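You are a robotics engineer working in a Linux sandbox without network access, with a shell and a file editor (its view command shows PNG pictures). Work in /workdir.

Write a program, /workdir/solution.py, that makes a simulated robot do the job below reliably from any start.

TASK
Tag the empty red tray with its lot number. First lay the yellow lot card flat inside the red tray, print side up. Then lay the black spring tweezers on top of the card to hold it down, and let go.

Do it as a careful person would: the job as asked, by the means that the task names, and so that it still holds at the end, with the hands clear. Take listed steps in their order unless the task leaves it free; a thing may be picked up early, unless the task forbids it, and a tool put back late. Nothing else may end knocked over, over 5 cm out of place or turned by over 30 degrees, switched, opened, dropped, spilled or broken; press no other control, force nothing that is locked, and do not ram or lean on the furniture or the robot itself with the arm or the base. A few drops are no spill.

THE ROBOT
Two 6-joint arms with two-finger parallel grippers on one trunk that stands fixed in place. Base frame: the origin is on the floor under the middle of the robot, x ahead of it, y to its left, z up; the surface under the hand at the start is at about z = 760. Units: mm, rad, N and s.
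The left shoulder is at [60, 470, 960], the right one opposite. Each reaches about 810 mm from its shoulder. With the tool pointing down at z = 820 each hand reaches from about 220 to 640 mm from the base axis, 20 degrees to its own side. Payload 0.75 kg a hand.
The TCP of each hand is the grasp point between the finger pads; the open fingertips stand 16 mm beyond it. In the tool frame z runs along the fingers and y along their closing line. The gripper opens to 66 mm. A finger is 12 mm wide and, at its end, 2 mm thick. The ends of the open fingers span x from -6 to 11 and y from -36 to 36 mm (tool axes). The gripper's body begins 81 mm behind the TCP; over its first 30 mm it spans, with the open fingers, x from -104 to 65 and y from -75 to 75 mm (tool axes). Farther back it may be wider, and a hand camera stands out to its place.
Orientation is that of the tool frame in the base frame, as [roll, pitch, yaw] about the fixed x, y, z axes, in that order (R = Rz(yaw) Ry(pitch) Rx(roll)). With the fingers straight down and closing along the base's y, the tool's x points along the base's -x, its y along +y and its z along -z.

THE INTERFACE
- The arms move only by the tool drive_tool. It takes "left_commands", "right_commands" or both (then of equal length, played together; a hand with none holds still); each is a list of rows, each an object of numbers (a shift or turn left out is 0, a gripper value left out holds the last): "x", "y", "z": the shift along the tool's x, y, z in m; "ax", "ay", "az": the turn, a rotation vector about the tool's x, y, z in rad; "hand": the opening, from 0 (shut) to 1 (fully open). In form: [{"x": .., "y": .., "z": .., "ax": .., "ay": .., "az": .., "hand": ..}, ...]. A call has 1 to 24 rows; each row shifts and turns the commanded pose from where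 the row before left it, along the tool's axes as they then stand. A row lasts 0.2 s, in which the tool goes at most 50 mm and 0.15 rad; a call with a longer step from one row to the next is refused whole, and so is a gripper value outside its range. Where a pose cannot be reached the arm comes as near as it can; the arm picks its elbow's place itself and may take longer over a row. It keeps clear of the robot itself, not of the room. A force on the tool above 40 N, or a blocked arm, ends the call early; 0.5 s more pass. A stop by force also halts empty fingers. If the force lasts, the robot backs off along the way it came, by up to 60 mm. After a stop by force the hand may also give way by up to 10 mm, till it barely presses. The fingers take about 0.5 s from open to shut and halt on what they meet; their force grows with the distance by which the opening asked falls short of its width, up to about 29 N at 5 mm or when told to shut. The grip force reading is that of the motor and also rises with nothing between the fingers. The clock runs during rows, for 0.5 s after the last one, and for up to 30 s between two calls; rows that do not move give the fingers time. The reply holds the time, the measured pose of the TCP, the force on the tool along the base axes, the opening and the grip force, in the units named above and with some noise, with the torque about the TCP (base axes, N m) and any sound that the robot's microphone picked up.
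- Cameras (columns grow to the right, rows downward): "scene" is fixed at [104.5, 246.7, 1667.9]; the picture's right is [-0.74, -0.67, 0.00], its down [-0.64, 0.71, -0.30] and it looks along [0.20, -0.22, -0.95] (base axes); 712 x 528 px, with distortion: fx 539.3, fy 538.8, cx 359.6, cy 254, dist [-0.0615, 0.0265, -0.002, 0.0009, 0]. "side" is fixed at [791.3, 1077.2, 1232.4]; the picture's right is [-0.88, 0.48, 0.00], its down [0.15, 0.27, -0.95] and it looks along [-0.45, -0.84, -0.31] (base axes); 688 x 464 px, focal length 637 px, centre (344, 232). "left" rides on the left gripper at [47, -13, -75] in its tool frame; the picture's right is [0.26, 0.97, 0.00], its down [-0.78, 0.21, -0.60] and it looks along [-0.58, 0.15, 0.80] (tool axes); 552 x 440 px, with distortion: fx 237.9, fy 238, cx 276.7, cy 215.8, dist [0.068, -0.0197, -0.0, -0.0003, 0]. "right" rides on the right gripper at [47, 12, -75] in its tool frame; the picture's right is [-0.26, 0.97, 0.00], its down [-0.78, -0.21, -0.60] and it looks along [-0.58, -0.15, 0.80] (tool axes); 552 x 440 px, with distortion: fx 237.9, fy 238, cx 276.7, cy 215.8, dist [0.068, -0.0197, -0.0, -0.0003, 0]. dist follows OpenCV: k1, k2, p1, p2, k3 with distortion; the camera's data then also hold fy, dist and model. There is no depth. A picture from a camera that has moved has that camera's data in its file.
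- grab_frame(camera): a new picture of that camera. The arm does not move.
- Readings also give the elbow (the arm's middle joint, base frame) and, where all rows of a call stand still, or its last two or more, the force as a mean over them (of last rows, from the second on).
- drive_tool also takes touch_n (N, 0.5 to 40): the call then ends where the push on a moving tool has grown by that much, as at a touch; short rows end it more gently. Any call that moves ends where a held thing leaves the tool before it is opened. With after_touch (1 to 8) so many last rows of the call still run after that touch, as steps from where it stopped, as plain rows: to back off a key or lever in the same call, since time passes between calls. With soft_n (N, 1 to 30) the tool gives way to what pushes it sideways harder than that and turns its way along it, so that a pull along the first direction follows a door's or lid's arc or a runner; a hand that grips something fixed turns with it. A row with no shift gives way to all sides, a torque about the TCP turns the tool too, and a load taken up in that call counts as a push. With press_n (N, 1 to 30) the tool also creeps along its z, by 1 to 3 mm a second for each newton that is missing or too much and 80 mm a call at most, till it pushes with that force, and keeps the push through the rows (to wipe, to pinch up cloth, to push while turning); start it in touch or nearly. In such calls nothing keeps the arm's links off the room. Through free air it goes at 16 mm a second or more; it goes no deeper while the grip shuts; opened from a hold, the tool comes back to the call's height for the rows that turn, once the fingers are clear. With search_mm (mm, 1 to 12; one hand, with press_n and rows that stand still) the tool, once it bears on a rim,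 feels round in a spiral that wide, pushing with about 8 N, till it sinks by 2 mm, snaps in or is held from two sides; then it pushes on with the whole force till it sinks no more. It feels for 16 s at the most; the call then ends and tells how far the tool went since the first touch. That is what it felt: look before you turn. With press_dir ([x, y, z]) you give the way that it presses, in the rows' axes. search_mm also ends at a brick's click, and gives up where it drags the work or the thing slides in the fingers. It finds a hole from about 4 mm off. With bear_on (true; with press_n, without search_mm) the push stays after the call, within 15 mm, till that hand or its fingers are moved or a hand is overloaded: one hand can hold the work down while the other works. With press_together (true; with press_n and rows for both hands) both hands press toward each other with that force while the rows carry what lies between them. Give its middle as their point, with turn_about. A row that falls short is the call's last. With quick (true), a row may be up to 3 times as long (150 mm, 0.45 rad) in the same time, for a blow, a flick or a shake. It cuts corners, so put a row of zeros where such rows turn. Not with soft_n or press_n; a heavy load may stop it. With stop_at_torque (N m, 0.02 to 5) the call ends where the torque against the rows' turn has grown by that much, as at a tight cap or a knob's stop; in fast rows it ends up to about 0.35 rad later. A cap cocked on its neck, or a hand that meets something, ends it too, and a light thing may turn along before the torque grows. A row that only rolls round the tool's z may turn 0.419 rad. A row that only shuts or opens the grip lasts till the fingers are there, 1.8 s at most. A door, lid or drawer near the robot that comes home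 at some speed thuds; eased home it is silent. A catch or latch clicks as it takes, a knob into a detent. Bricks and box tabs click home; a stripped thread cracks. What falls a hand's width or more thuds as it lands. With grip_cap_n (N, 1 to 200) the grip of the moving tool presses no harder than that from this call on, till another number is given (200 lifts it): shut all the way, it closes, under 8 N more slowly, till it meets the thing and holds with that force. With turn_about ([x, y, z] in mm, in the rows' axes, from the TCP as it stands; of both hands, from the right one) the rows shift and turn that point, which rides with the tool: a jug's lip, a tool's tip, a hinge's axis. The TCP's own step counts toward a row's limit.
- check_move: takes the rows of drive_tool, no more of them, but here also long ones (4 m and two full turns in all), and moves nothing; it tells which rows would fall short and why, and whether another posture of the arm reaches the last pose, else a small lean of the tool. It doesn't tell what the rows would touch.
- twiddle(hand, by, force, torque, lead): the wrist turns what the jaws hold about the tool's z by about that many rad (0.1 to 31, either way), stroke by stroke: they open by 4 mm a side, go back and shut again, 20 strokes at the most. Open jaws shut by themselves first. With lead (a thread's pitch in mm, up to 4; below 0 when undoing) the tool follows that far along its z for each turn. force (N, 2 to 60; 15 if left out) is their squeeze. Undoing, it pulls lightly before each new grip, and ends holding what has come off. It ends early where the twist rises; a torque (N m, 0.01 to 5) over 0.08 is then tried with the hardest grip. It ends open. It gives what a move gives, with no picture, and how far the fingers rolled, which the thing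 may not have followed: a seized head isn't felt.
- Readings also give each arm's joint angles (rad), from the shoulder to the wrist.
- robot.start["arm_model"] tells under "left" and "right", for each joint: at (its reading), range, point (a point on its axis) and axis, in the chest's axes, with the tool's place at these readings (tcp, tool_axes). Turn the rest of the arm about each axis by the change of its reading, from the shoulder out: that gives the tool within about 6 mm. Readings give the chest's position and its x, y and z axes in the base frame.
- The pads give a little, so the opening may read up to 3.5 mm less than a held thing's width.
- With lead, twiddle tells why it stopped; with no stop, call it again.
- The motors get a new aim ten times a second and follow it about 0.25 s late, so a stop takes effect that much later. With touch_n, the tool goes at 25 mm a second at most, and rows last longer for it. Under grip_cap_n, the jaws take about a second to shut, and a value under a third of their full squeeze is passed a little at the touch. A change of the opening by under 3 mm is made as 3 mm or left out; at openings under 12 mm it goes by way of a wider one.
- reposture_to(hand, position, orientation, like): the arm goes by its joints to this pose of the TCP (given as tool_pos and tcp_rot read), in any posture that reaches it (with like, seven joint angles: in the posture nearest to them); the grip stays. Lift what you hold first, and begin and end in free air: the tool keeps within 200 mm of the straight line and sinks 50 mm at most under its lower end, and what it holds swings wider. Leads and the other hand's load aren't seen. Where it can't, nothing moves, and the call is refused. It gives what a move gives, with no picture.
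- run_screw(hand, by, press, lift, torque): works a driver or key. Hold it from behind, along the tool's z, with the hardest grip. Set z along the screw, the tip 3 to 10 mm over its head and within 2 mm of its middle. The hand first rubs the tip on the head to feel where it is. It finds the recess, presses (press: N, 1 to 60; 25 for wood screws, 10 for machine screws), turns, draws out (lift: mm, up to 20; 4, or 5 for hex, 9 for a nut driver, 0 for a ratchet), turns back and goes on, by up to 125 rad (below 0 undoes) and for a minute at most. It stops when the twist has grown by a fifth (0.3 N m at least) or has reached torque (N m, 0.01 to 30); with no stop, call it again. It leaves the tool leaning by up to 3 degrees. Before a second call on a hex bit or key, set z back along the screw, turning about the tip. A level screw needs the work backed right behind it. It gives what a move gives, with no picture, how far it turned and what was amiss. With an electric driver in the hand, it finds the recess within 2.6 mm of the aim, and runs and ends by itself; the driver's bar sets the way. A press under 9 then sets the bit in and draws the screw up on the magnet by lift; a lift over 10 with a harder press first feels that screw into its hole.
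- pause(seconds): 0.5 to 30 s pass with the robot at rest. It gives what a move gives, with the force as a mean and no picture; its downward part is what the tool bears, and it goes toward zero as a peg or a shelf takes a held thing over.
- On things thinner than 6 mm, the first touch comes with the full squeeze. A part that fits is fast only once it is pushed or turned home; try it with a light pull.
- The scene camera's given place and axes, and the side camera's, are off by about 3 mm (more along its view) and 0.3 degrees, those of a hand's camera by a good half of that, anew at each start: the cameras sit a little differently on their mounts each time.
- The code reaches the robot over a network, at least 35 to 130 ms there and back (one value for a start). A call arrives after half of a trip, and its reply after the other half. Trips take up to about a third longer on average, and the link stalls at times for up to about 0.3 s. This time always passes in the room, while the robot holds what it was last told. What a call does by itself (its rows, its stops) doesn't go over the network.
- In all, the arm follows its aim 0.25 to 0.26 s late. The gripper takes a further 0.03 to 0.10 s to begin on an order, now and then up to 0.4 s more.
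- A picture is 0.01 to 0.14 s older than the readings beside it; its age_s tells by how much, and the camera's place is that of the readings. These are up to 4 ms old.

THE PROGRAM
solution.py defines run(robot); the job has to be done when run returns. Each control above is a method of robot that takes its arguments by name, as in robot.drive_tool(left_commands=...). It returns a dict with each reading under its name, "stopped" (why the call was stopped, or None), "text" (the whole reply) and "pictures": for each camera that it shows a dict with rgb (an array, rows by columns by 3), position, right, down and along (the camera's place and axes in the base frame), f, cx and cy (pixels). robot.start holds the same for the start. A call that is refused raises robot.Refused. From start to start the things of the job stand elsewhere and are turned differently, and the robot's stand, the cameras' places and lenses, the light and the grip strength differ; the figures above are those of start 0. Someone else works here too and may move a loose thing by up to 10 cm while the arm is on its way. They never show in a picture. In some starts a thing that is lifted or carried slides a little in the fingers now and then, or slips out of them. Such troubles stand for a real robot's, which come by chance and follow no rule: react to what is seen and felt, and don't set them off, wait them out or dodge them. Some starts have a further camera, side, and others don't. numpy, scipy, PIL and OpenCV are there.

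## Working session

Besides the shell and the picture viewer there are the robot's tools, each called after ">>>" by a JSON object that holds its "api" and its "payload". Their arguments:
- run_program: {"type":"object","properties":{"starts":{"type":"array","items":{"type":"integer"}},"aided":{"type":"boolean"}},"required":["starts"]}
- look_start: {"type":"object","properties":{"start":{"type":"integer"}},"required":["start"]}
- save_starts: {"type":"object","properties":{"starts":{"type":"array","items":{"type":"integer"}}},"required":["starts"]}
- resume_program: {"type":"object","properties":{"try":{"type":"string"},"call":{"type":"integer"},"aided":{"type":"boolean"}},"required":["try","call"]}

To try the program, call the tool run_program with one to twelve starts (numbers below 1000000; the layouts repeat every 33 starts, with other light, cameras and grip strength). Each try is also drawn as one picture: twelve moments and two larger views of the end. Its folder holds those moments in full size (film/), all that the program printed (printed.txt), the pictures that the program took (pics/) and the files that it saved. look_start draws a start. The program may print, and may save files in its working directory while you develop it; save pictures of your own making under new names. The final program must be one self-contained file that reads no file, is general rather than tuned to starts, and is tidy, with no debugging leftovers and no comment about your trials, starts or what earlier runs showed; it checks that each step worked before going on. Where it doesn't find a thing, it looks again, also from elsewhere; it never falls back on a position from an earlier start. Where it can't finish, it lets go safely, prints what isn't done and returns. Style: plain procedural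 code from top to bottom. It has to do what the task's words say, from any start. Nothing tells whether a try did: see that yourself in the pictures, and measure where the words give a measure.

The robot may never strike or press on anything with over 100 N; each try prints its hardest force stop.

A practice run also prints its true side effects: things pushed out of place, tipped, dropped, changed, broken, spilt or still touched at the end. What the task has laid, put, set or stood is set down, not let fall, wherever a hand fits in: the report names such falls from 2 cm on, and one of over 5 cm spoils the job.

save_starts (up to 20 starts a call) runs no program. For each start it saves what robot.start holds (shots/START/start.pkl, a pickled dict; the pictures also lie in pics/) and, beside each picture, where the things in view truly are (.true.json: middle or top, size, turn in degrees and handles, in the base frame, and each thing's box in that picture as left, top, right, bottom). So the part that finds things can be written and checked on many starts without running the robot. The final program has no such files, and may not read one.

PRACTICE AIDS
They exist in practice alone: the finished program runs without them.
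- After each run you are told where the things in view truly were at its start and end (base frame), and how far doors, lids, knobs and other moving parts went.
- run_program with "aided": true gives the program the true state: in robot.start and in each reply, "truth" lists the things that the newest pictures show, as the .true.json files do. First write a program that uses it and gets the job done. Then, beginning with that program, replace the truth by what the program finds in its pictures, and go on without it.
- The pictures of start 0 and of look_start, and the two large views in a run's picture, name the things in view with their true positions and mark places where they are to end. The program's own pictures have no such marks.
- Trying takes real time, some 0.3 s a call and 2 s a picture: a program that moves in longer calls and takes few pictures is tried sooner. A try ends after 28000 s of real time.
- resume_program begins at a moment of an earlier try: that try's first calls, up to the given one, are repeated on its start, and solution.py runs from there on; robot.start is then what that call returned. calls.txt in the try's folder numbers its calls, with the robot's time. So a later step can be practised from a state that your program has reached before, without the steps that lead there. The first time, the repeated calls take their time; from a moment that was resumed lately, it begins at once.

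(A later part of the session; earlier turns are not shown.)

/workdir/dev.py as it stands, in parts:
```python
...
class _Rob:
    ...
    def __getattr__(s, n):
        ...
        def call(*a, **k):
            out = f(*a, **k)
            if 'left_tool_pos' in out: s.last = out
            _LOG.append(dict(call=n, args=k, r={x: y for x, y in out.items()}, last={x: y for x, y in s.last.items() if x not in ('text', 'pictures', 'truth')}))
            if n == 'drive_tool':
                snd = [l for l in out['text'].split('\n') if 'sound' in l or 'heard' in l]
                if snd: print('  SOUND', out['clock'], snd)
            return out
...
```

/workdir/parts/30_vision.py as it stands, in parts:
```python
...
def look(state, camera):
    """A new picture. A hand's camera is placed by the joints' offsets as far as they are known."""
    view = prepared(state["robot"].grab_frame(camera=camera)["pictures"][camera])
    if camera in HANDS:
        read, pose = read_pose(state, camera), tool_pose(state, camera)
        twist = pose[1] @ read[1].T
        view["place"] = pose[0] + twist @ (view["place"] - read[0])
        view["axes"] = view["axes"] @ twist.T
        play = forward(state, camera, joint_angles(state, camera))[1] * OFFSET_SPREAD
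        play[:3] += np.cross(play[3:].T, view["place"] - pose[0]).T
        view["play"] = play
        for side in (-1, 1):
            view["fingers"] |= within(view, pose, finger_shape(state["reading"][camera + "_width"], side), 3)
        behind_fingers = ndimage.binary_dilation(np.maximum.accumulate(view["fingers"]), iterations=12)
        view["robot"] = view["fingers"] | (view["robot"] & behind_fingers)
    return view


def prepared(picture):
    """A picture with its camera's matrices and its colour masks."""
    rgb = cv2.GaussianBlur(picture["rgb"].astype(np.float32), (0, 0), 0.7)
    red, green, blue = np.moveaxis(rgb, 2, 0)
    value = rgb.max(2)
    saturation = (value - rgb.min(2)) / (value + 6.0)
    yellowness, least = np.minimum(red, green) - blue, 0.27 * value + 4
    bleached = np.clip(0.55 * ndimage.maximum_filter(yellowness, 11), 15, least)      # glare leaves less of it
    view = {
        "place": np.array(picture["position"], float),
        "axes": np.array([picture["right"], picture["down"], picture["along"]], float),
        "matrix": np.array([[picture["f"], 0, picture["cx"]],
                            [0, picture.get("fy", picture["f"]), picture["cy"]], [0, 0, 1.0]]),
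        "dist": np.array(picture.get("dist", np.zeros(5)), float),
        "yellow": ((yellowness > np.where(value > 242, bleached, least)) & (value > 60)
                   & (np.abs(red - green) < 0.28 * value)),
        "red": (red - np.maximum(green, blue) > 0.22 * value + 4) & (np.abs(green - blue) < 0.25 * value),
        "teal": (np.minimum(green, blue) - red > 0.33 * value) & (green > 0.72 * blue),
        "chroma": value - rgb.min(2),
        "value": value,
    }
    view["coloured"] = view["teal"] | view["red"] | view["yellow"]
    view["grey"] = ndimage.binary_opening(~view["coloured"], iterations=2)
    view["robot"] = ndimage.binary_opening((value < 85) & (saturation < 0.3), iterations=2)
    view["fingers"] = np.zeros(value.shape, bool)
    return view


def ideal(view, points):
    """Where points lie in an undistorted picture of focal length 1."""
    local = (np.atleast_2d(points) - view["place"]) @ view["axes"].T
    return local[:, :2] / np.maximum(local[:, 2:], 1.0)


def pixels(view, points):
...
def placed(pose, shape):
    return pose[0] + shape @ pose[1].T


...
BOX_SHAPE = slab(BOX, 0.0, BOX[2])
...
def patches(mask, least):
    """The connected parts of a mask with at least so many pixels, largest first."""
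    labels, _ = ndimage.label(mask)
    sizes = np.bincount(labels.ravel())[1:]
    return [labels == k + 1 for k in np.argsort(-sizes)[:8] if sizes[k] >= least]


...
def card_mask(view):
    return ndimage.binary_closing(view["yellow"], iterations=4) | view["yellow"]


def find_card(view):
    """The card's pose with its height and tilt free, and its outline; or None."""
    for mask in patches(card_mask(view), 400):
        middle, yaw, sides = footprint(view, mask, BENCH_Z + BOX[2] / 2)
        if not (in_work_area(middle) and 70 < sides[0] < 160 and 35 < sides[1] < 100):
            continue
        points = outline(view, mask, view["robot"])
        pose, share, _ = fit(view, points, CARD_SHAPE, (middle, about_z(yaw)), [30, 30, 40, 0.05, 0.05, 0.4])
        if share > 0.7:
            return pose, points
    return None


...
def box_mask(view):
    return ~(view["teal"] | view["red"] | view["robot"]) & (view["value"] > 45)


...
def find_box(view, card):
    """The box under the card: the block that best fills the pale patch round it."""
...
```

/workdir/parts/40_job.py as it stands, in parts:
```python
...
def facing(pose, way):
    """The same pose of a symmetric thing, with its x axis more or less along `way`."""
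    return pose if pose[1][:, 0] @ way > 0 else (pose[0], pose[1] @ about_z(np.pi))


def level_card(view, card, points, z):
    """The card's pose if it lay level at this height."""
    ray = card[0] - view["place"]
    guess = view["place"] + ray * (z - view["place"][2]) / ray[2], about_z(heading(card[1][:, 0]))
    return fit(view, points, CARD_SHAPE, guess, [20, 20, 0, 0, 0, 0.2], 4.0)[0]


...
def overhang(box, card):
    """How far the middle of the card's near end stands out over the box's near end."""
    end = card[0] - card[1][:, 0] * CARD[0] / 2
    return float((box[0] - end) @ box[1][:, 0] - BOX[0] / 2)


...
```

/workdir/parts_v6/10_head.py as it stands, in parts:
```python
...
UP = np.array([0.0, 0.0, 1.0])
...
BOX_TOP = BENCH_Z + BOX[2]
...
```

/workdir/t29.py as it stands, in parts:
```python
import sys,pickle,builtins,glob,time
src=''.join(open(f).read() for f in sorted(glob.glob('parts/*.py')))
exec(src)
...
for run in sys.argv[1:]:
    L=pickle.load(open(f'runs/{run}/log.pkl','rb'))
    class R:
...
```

```bash
cd /workdir; grep -v "correct\|touch\|ease" runs/037_start180/trace.txt | cut -c1-170 | head -130
```

```text
[0] start keys True
[3] survey tray [494.45  -0.07 760.  ] 171 card [ 518.56 -184.61  797.9 ] room -150.9
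[4] empty grip 20.9 0.0
[4] card: overhang 20.5 askew 0.1 skew 0.5235987755982988
[6]   sight left 382 share 0.97 off 8.5 thing [0.54 0.74 0.  ] offsets [ 0.36 -0.19  0.27 -0.14  1.13  0.71]
[7]   unmoved? [ 0.01 -0.28  0.  ] 0.8082706766917294 0.8171641791044776
[13]   unmoved? [ 17.38 -18.65   0.  ] 0.8082706766917294 0.15614617940199335
[14]   sight left 230 share 0.46 off 21.5 thing [  9.38 -11.36   0.  ] offsets [-0.11  0.26  0.97 -3.85 -1.19 -1.05]
[14] Setback: the left hand does not see the card where it was
[23] survey tray [494.47   0.   760.  ] 171 card [ 561.49 -277.67  799.27] room -241.3
[23] card: overhang -109.3 askew 89.7 skew None
[23] Setback: a pose is out of reach
[31] survey tray [494.48   0.01 760.  ] 171 card [ 534.73 -300.63  802.42] room -291.3
[31] card: overhang -72.6 askew 0.2 skew None
[33]   sight right 519 share 1.00 off 19.7 thing [3.48 4.27 0.  ] offsets [-1.22 -0.66  1.02  1.44  2.97 -3.32]
[34]   unmoved? [13.26  1.01  0.  ] 0.36271186440677966 0.43322475570032576
[36]   sight right 470 share 1.00 off 1.4 thing [0.93 0.64 0.  ] offsets [-1.25 -0.57  1.08  1.49  2.78 -3.45]
[39]   slid [ 4.56  0.86 -0.92] [-13.0, -10.8, 6.9]
[49] survey tray [494.47  -0.01 760.  ] 171 card [ 503.92 -205.84  825.05] room -205.4
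[49] card: overhang 2.5 askew 0.3 skew None
[51]   sight right 512 share 1.00 off 17.6 thing [3.55 4.16 0.  ] offsets [-0.75 -0.6   1.05  1.24  2.41 -3.29]
[52]   unmoved? [ 3.68 -1.36  0.  ] 0.4117647058823529 0.5083333333333333
[54]   sight right 467 share 1.00 off 1.0 thing [0.33 1.07 0.  ] offsets [-0.83 -0.57  1.09  1.5   2.33 -3.36]
[57]   slid [-0.25  0.62 -0.11] [17.5, 7.7, 0.2]
[60] survey tray [494.47  -0.06 760.  ] 171 card [ 505.74 -186.21  799.33] room -154.5
[60] card: overhang -4.1 askew 0.6 skew 0.5235987755982988
[62]   sight right 421 share 1.00 off 9.3 thing [0.23 2.71 0.  ] offsets [-0.69 -0.17  0.37  1.14  1.69 -3.9 ]
[63]   unmoved? [ 1.2  -1.92  0.  ] 0.825925925925926 0.5324675324675324
[65]   sight right 467 share 1.00 off 0.6 thing [-1.29 -0.5   0.  ] offsets [-0.71 -0.15  0.37  1.11  1.94 -3.83]
[68]   slid [ 4.69  1.99 -1.19] [-14.0, -11.3, 5.8]
[71] survey tray [494.43  -0.23 760.  ] 171 card [ 509.27 -161.59  814.12] room -128.0
[71] card: overhang 42.3 askew 0.5 skew 0.3490658503988659
[73]   sight left 354 share 0.97 off 8.5 thing [-0.46  0.53  0.  ] offsets [ 0.26 -0.12  0.19 -0.37  1.63  1.19]
[74]   unmoved? [0.03 0.07 0.  ] 0.9270833333333334 0.926829268292683
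[77]   unmoved? [0.03 0.22 0.  ] 0.9270833333333334 0.9154929577464789
[78]   sight left 389 share 1.00 off 0.4 thing [-0.36  0.43  0.  ] offsets [ 0.25 -0.16  0.24 -0.27  1.74  1.54]
[82]   sight left 385 share 1.00 off 0.4 thing [0.14 0.06 0.  ] offsets [ 0.26 -0.15  0.2  -0.22  1.67  1.45]
[82]   at card: edge [1.86 8.76 1.46]
[86]   held [ 8.07 -0.29 68.71] [ 0.73 -1.15  0.2 ] share 0.83
[86] lay -69 [494.36  -0.17 760.  ] share 0.92
[88]   laying [1.06 0.57 1.28] 2.9 10.0 [2.4, -2.2, 4.9]
[89]   laying [ 2.08 -0.43  3.59] 5.0 9.0 [-11.0, 8.9, 7.0]
[90]   laying [ 0.73 -0.23  1.81] 8.6 9.7 [-12.3, 10.7, 5.6]
[91]   laying [ 0.47 -0.96 -1.31] 13.6 0.1 [-16.4, 13.4, 4.1]
[92]   laying [-0.09 -0.5  -1.88] 19.5 0.0 [-17.4, 15.5, 3.9]
[95] survey tray [494.47  -0.14 760.  ] 171 card [499.58 -19.88 772.44] room 7.9
[95]    tweezers? [529. 190. 765.] score 0.66 [0.98 0.95 0.68 0.59] lean 0.00
[95] way 7.4 clear 35.6 gap 21 hold 0 [180.   0.  33.]
[95] drag (52.0, None)
[95] tweezers [527.3  205.96 760.  ] False lean 0.00 like 0.98 cramped True
[97]    tweezers? [526.3  188.96 765.  ] score 0.67 [0.98 0.73 0.92 0.72] lean 0.00
[97]   tweezers found 110.0 [0.48 1.72 0.  ] 0.9999651295366124 False lean 0.00
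[99]   tweezers seen [-1.69 -0.03  0.  ] likeness 0.99 lean 0.00
[101]   tweezers seen [-0.45 -0.4   0.  ] likeness 0.99 lean 0.00
[108] tweezers width 8.8 [-1.12 -0.76 -2.62]
[109] STOP stopped in row 6 (left hand): the held thing left the tool; the commanded pose is now the measured one []
[109] Setback: the left arm was stopped: stopped in row 6 (left hand): the held thing left the tool; the commanded pose is now the measured one
[112] survey tray [494.47  -0.13 760.  ] 171 card [499.56 -19.9  772.56] room 7.9
[112]    tweezers? [533. 186. 765.] score 0.43 [0.77 0.78 0.86 0.59] lean -0.01
[112] way 6.3 clear 5.3 gap 28 hold -10 [180.  27.  10.]
[112] drag (52.0, None)
[112] tweezers [532.44 208.11 760.  ] True lean 0.00 like 0.86 cramped True
[114]    tweezers? [535.44 183.11 765.  ] score 0.48 [0.68 0.72 0.9  0.65] lean 0.00
[114]   tweezers found 110.0 [-4.57  0.56  0.  ] 0.9999295124229607 True lean 0.00
[116]   tweezers seen [4.77 0.39 0.  ] likeness 0.83 lean 0.00
[118]   tweezers seen [ 1.24 -0.38  0.  ] likeness 0.88 lean 0.00
[124] tweezers width 1.8 [-1.75 -1.18 -1.27]
[127]   sight left 285 share 1.00 off 3.2 thing [-1.14  0.35  0.  ] offsets [ 0.13  0.05  0.24 -0.1   1.43  1.53]
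[141] survey tray [494.45  -0.3  760.  ] 171 card [493.95 -23.78 771.86] room 2.6
[142]    tweezers? [501. -34. 765.] score 0.20 [0.43 0.47 0.53 0.33] lean 0.00
[145]    tweezers? [497. -38. 765.] score 0.43 [0.76 0.75 0.87 0.7 ] lean 0.00
[145] way 6.2 clear 20.0 gap 28 hold -10 [180.  27.  10.]
[145] drag (50.05170071523226, None)
[145] tweezers [493.85 -11.96 765.  ] True lean 0.00 like 0.87 cramped True
[147]    tweezers? [500.85 -34.96 770.  ] score 0.56 [0.54 0.6  0.78 0.56] lean 0.00
[147]   tweezers found 110.0 [-2.35 -5.38  0.  ] 0.9999805560273538 True lean 0.00
[149]   tweezers seen [2.06 0.39 0.  ] likeness 0.69 lean 0.00
[153]   tweezers seen [-0.55 -0.77  0.  ] likeness 0.68 lean 0.00
[160] tweezers width 1.8 [-1.23 -0.43 -3.61]
[163]   sight left 197 share 0.98 off 7.1 thing [ 2.72 -0.58  0.  ] offsets [ 0.42 -0.02  0.35  0.16  1.86  1.74]
[174] survey tray [494.42  -0.24 760.  ] 171 card [496.22 -25.88 770.1 ] room 0.6
[174]    tweezers? [502.62 -45.13 771.  ] score 0.26 [0.58 0.58 0.52 0.21] lean -0.00
[174]    tweezers? [503. -44. 765.] score 0.27 [0.59 0.58 0.53 0.23] lean -0.00
[175]    tweezers? [503. -44. 765.] score 0.27 [0.58 0.58 0.52 0.25] lean 0.00
[178]    tweezers? [495. -26. 765.] score 0.40 [0.74 0.81 0.85 0.76] lean -0.00
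[178] way 6.2 clear 25.5 gap 28 hold -10 [180.  27.  10.]
[178] drag (43.03599513108377, None)
[178] tweezers [488.88 -15.7  765.  ] True lean 0.00 like 0.85 cramped True
[180]    tweezers? [497.88 -34.7  770.  ] score 0.58 [0.63 0.64 0.78 0.59] lean 0.00
[180]   tweezers found 110.0 [-2.88 -6.79  0.  ] 0.9999792965868235 True lean 0.00
[182]   tweezers seen [ 2.11 -0.01  0.  ] likeness 0.67 lean 0.00
[184]   tweezers seen [-0.88 -1.05  0.  ] likeness 0.67 lean 0.00
[190] tweezers width 1.8 [-0.01 -0.62 -3.93]
[193]   sight left 328 share 0.88 off 1.5 thing [ 1.18 -0.47  0.  ] offsets [ 0.34 -0.06  0.35 -0.15  1.66  2.4 ]
[206] survey tray [494.46  -0.34 760.  ] 171 card [494.2 -27.5 770.5] room -0.8
[206]    tweezers? [502.62 -54.77 771.  ] score 0.24 [0.58 0.56 0.54 0.1 ] lean -0.00
[206]    tweezers? [503. -54. 765.] score 0.25 [0.59 0.57 0.54 0.12] lean 0.00
[207]    tweezers? [503. -54. 765.] score 0.25 [0.59 0.58 0.54 0.17] lean -0.00
[210]    tweezers? [505. -18. 765.] score 0.40 [0.76 0.73 0.89 0.57] lean 0.00
[210] way 6.2 clear 25.3 gap 28 hold -10 [180.  27.  10.]
[210] drag (43.97390026999887, None)
[210] tweezers [497.31 -17.52 765.  ] True lean 0.00 like 0.89 cramped True
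[212]    tweezers? [500.31 -46.52 770.  ] score 0.55 [0.54 0.62 0.76 0.56] lean 0.00
[212]   tweezers found 110.0 [-6.83 -1.5   0.  ] 0.9999831441845266 True lean 0.00
[214]   tweezers seen [4.17 0.63 0.  ] likeness 0.66 lean 0.00
[216]   tweezers seen [ 2.29 -0.41  0.  ] likeness 0.65 lean 0.00
[224] tweezers width 1.9 [-0.38 -2.71 -3.6 ]
[227]   sight left 334 share 0.87 off 3.0 thing [ 2.   -1.17  0.  ] offsets [ 0.44 -0.11  0.41 -0.33  1.76  2.48]
[238] survey tray [494.51  -0.48 760.  ] 171 card [495.74 -28.48 769.57] room -1.4
[238]    tweezers? [506.11 -55.85 771.  ] score 0.22 [0.53 0.53 0.49 0.17] lean -0.00
[238]    tweezers? [505. -54. 765.] score 0.23 [0.54 0.54 0.39 0.39] lean 0.00
[239]    tweezers? [505. -54. 765.] score 0.23 [0.54 0.52 0.41 0.39] lean 0.00
[242]    tweezers? [505. -24. 765.] score 0.42 [0.73 0.7  0.9  0.58] lean 0.00
[242] way 6.2 clear 22.3 gap 28 hold -10 [180.  27.  10.]
[242] drag (46.68294961229454, None)
[242] tweezers [498.58 -14.74 765.  ] True lean 0.00 like 0.90 cramped True
[244]    tweezers? [503.58 -43.74 770.  ] score 0.56 [0.55 0.65 0.75 0.53] lean 0.00
[244]   tweezers found 110.0 [-11.32  -1.54   0.  ] 0.9999900339708224 True lean 0.00
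[247]   tweezers seen [4.45 0.03 0.  ] likeness 0.66 lean 0.00
[250] Setback: the left hand did not get to its place
[252] survey tray [494.5   -0.51 760.  ] 171 card [495.73 -28.47 769.59] room -1.3
[252]    tweezers? [505. -54. 765.] score 0.23 [0.54 0.53 0.41 0.38] lean 0.00
[253]    tweezers? [505. -54. 765.] score 0.23 [0.53 0.53 0.41 0.39] lean -0.00
[256]    tweezers? [505. -24. 765.] score 0.41 [0.74 0.71 0.9  0.59] lean 0.00
[256] way 7.8 clear 33.1 gap 28 hold -10 [180.  14.  26.]
[256] drag (46.66094108430251, None)
[256] tweezers [498.81 -14.94 765.  ] True lean 0.00 like 0.90 cramped True
[258]    tweezers? [503.81 -39.94 770.  ] score 0.62 [0.71 0.6  0.85 0.51] lean 0.00
[258]   tweezers found 110.0 [-4.93 -1.55  0.  ] 0.9999868739406915 True lean 0.00
[260]   tweezers seen [-2.2   0.15  0.  ] likeness 0.73 lean 0.00
```

View /workdir/runs/037_start180/film.png

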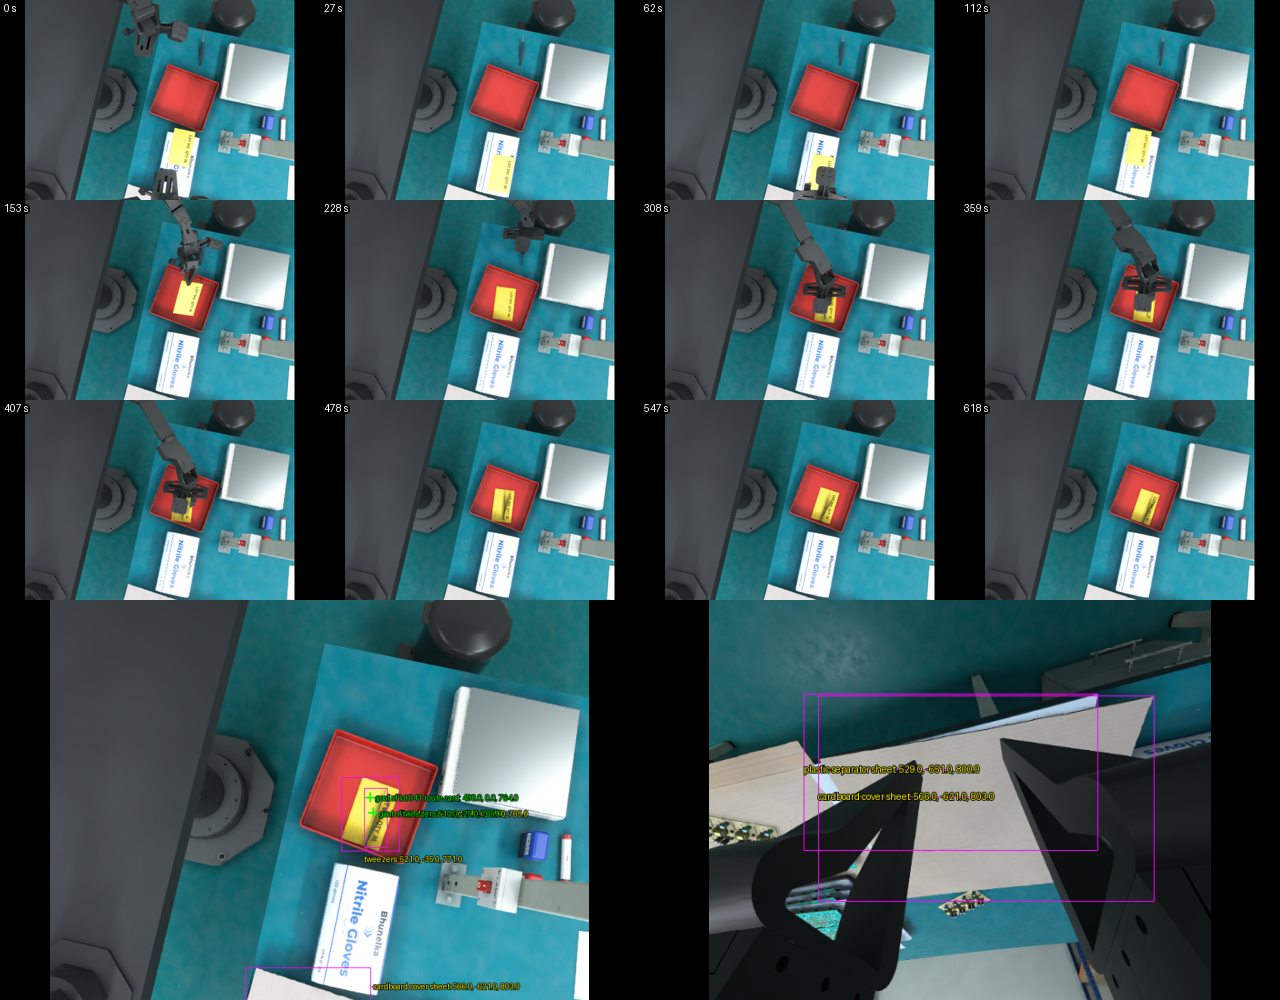

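```bash
cd /workdir && cat > t30.py <<'E'
import sys,pickle,builtins,glob,time
src=''.join(open(f).read() for f in sorted(glob.glob('parts/*.py')))
exec(src)
def print(*a,**k): pass
P=builtins.print
np.set_printoptions(precision=2,suppress=True,linewidth=200)
from PIL import Image
tiles=[]
for a in sys.argv[1:]:
    run,k=a.split(':'); k=int(k)
    L=pickle.load(open(f'runs/{run}/log.pkl','rb'))['log']
    while not(L[k-1]['call']=='grab_frame' and L[k-1]['args']['camera']=='scene'): k-=1
    pic=L[k-1]['r']['pictures']['scene']; v=prepared(pic)
    m=patches(card_mask(v),100)[0]; c=np.argwhere(m).mean(0).astype(int)
    sl=(slice(c[0]-55,c[0]+55),slice(c[1]-50,c[1]+50))
    rgb=pic['rgb'][sl]; y=np.clip((rgb[...,:2].min(2).astype(int)-rgb[...,2])*2,0,255).astype(np.uint8)
    f=find_card(v); P(a,k,f and f[0][0], rgb[55,50], rgb[65,40])
    t=np.vstack([rgb,np.repeat(y[...,None],3,2),np.repeat((v['yellow'][sl]*155+card_mask(v)[sl]*100)[...,None],3,2).astype(np.uint8)])
    tiles.append(cv2.resize(t,None,fx=3,fy=3,interpolation=cv2.INTER_NEAREST))
Image.fromarray(np.hstack(tiles)).save('v/a.png')
E
python3 t30.py 037_start180:3 037_start180:15 037_start180:24 037_start180:60 037_start180:174
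```

```text
037_start180:3 3 [ 518.56 -184.61  797.9 ] [255 254 207] [255 255 214]
037_start180:15 13 None [253 253 233] [253 253 242]
037_start180:24 24 None [252 255 234] [255 255 248]
037_start180:60 60 [ 505.74 -186.21  799.33] [255 255 211] [253 252 210]
037_start180:174 174 [496.22 -25.88 770.1 ] [255 255 125] [251 251 178]
```

View /workdir/v/a.png

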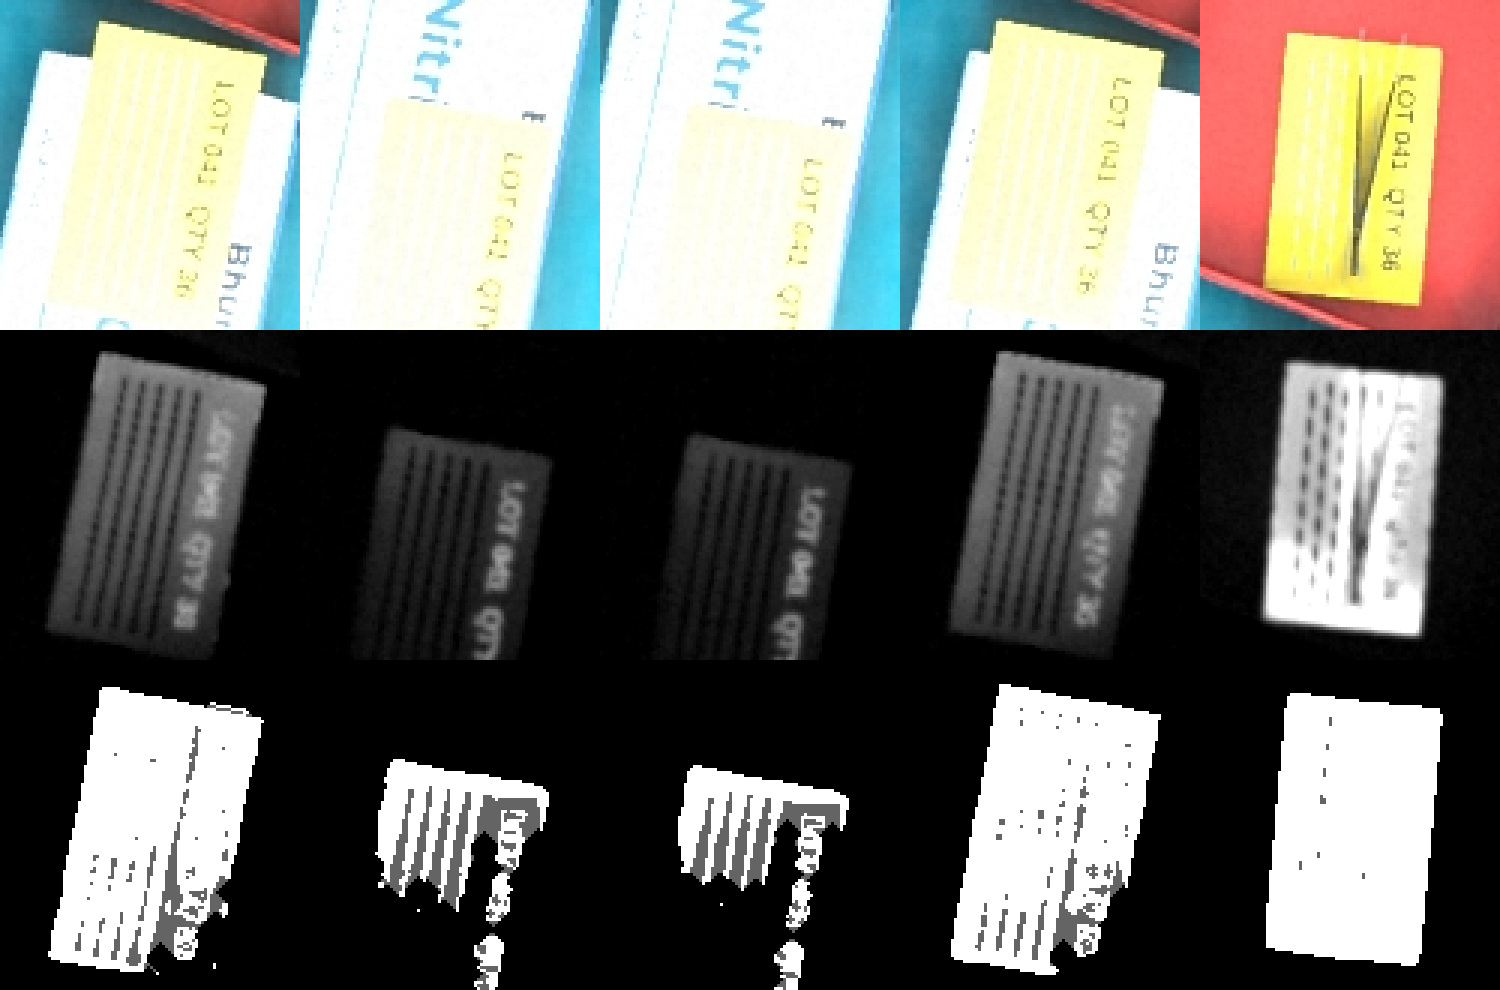

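```bash
cd /workdir && python3 - <<'E'
p='parts/30_vision.py'; s=open(p).read()
a=s.index('def prepared'); b=s.index('def ideal')
s=s[:a]+'''def yellow_mask(rgb):
    """Where glare has bleached the card, the least yellowness is set by what is left of it nearby."""
    red, green, blue = np.moveaxis(rgb, 2, 0)
    value, yellowness = rgb.max(2), np.minimum(red, green) - blue
    paper = cv2.medianBlur(np.clip(yellowness, 0, 255).astype(np.uint8), 11)
    nearby = np.maximum(0.5 * ndimage.maximum_filter(paper, 11), 0.2 * ndimage.maximum_filter(paper, 81))
    least = 0.27 * value + 4
    least = np.where(np.minimum(red, green) > 240, np.clip(nearby, 5, least), least)
    return (yellowness > least) & (value > 60) & (np.abs(red - green) < 0.28 * value)


'''+s[a:b].replace('''    yellowness, least = np.minimum(red, green) - blue, 0.27 * value + 4
    bleached = np.clip(0.55 * ndimage.maximum_filter(yellowness, 11), 15, least)      # glare leaves less of it
''','').replace('''        "yellow": ((yellowness > np.where(value > 242, bleached, least)) & (value > 60)
                   & (np.abs(red - green) < 0.28 * value)),
''','''        "yellow": yellow_mask(rgb),
''')+s[b:]
open(p,'w').write(s)
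E
python3 t30.py 037_start180:3 037_start180:15 037_start180:24 037_start180:60 037_start180:174
```

```text
037_start180:3 3 [ 517.89 -184.75  804.4 ] [250 251 217] [255 255 214]
037_start180:15 13 None [255 255 244] [255 255 240]
037_start180:24 24 None [254 255 244] [254 253 238]
037_start180:60 60 [ 505.17 -186.28  804.87] [252 251 211] [253 253 209]
037_start180:174 174 [496.38 -25.7  768.21] [254 255 131] [255 254 177]
```

View /workdir/v/a.png

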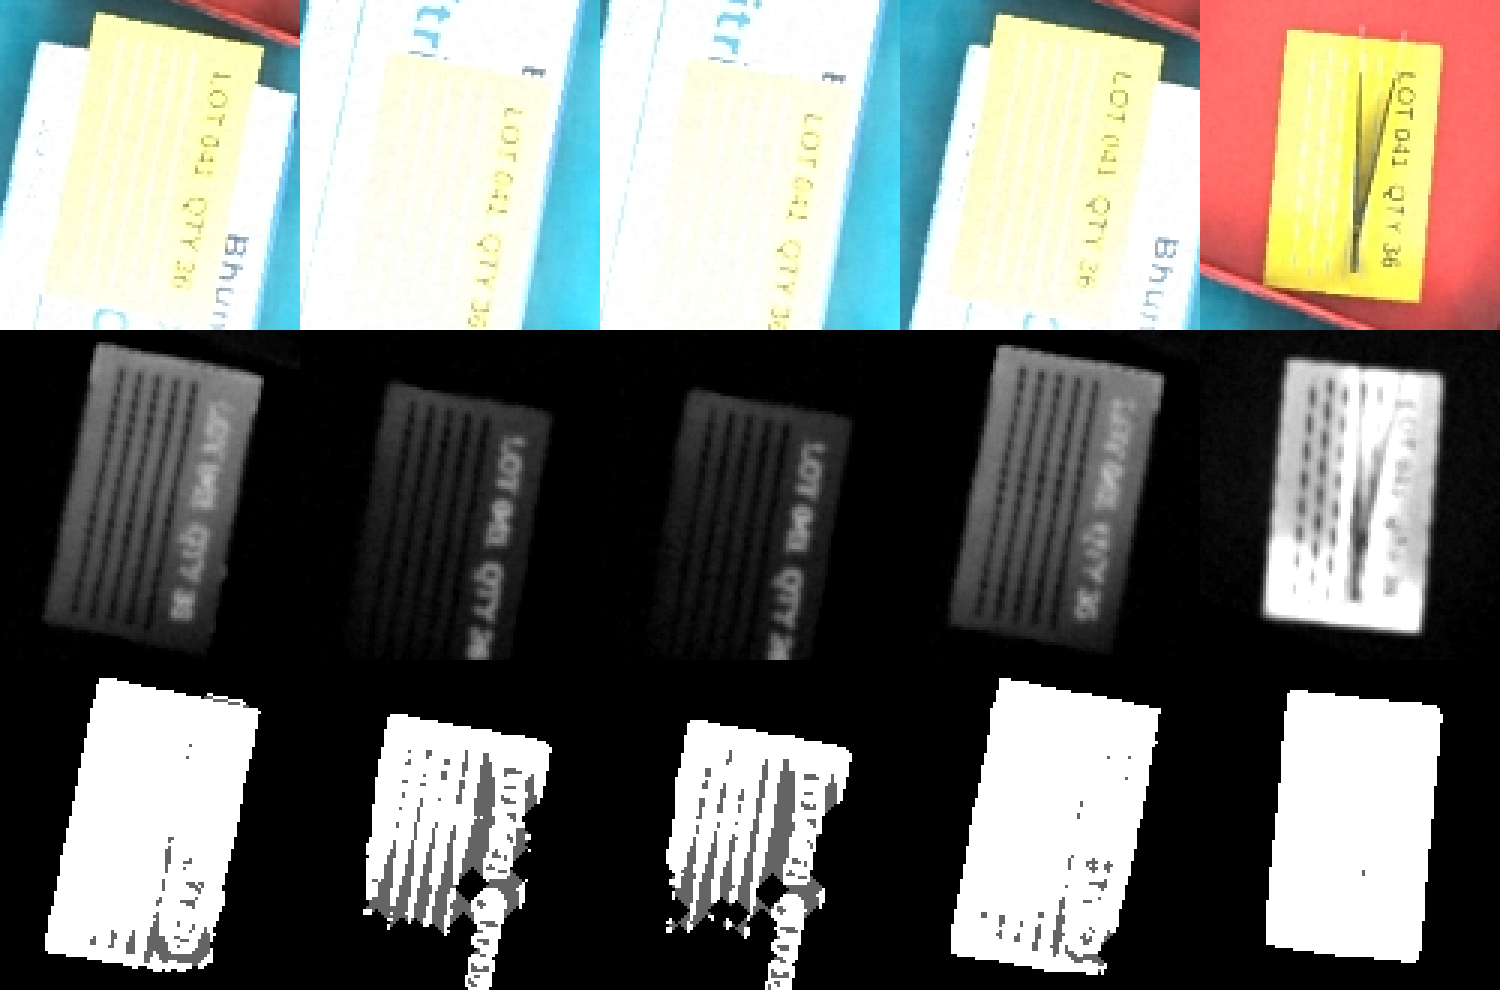

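```bash
cd /workdir && python3 - <<'E'
import pickle,numpy as np,cv2
from PIL import Image
L=pickle.load(open('runs/037_start180/log.pkl','rb'))['log']
T=[]
for k,e in enumerate(L[:50],1):
    if e['call']=='grab_frame' and e['args']['camera']!='scene' and k in list(range(15,32))+list(range(40,50)):
        im=np.ascontiguousarray(e['r']['pictures'][e['args']['camera']]['rgb'].copy()); cv2.putText(im,'%d %s'%(k,e['args']['camera']),(5,25),0,0.8,(255,255,255),2); T.append(im)
print(len(T))
T=T[:6]
while len(T)%3: T.append(T[0]*0)
Image.fromarray(np.vstack([np.hstack(T[i:i+3]) for i in range(0,len(T),3)])).save('v/a.png')
E
```

```text
6
```

View /workdir/v/a.png

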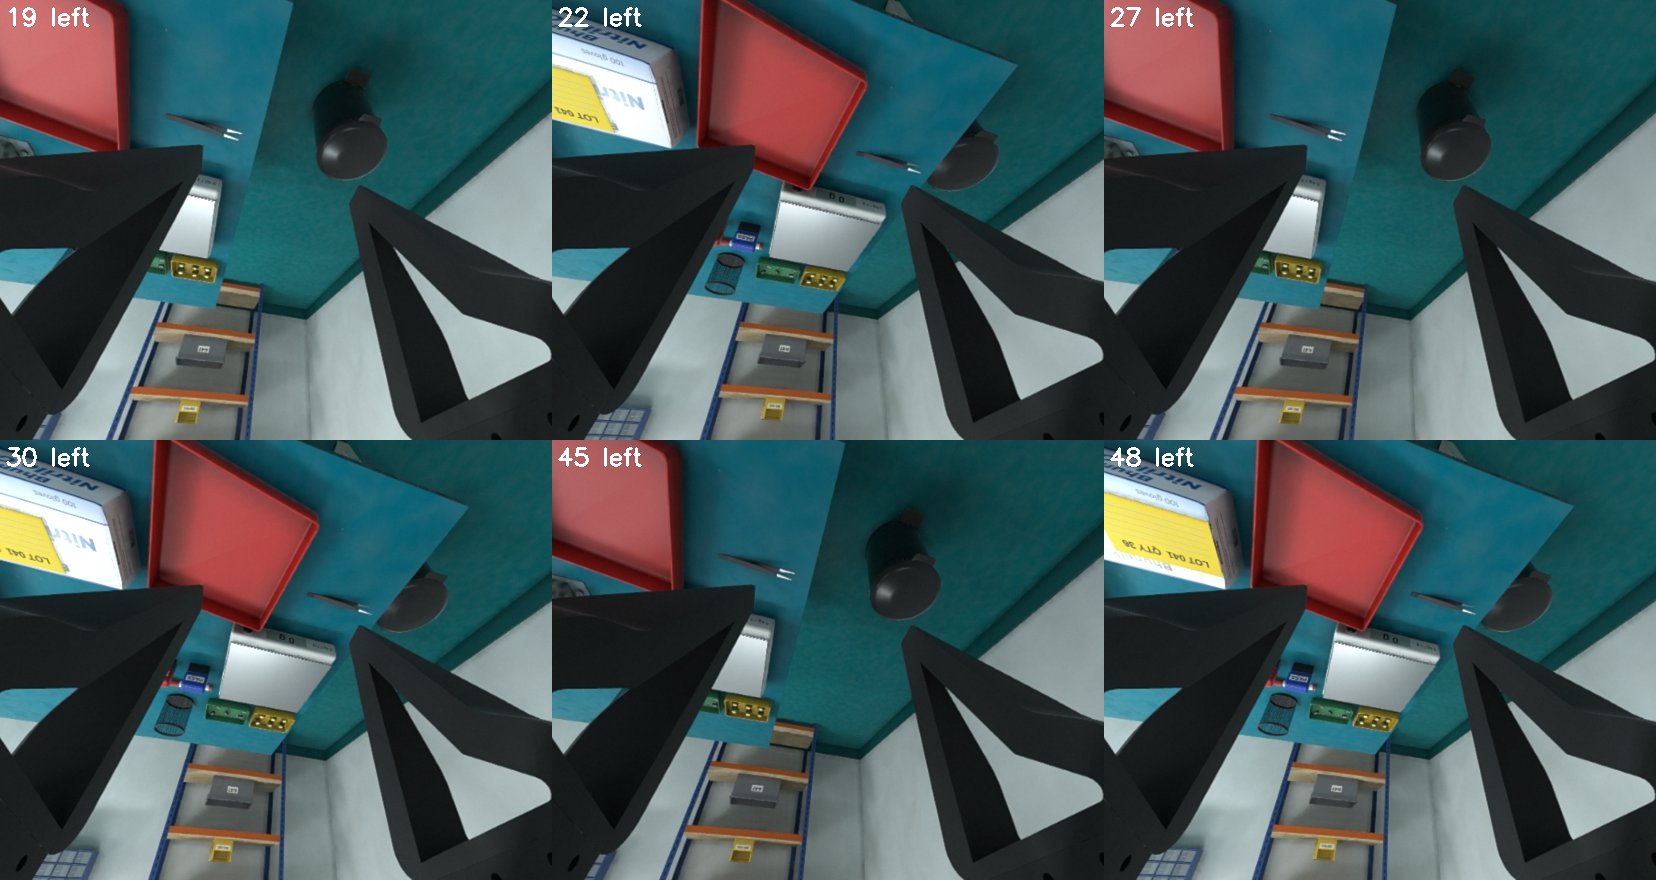

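```bash
cd /workdir && sed -i 's/in_work_area(middle) and 70 < sides\[0\] < 160 and 35 < sides\[1\] < 100/in_work_area(middle) and 100 < sides[0] < 160 and 35 < sides[1] < 100/' parts/30_vision.py && cat > t31.py <<'E'
import sys,pickle,builtins,glob,time
src=''.join(open(f).read() for f in sorted(glob.glob('parts/*.py')))
exec(src)
def print(*a,**k): pass
P=builtins.print
np.set_printoptions(precision=2,suppress=True,linewidth=200)
from PIL import Image
tiles=[]
for a in sys.argv[1:]:
    run,k=a.split(':'); k=int(k)
    L=pickle.load(open(f'runs/{run}/log.pkl','rb'))['log']
    while not(L[k-1]['call']=='grab_frame' and L[k-1]['args']['camera']=='scene'): k-=1
    pic=L[k-1]['r']['pictures']['scene']; v=prepared(pic)
    f=find_card(v); card=level_card(v,*f,BOX_TOP)
    _rf=refit_box; got=[]
    def refit_box(*a):
        o=_rf(*a); got.append((a[1],o)); return o
    box=find_box(v,card); refit_box=_rf
    P(a,card[0],got[0][0][0],[(g[1][0][0],round(g[1][1],2)) for g in got])
    im=cv2.resize(np.ascontiguousarray(pic['rgb']),None,fx=3,fy=3); mk=cv2.resize((box_mask(v)[...,None]*np.array([200,200,200])-v['yellow'][...,None]*np.array([0,0,200])).clip(0,255).astype(np.uint8),None,fx=3,fy=3,interpolation=0)
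    for I in (im,mk):
      for pose,c in ((got[0][0],(0,0,0)),(got[-1][1][0],(255,0,255))):
        cv2.polylines(I,[cv2.convexHull(np.rint(3*pixels(v,placed(pose,BOX_SHAPE))+1).astype(np.int32))],True,c,1)
    b=facing(pose,np.array([0,-1.,0])); P('overhang',overhang(b,facing(card,b[1][:,0])))
    u=(3*pixels(v,pose[0]+UP*40)[0]).astype(int)
    tiles+=[np.pad(I,((300,300),(300,300),(0,0)))[u[1]:u[1]+600,u[0]+100:u[0]+500] for I in (im,mk)]
Image.fromarray(np.hstack(tiles)).save('v/a.png')
E
python3 t31.py 037_start180:60 037_start180:3
```

```text
037_start180:60 [ 503.58 -185.36  826.  ] [ 515.58 -229.36  760.  ] [(array([ 515.12, -225.12,  760.  ]), 0.83), (array([ 515.11, -225.  ,  760.  ]), 0.82), (array([ 515.11, -225.  ,  760.  ]), 0.82), (array([ 515.11, -225.  ,  760.  ]), 0.82), (array([ 515.11, -225.  ,  760.  ]), 0.82)]
overhang -4.33130289520399
037_start180:3 [ 515.93 -183.62  826.  ] [ 515.93 -247.62  760.  ] [(array([ 515.17, -247.86,  760.  ]), 0.83), (array([ 515.18, -247.85,  760.  ]), 0.83), (array([ 515.18, -247.85,  760.  ]), 0.83), (array([ 515.18, -247.85,  760.  ]), 0.83), (array([ 515.18, -247.85,  760.  ]), 0.83)]
overhang 20.232520803814552
```

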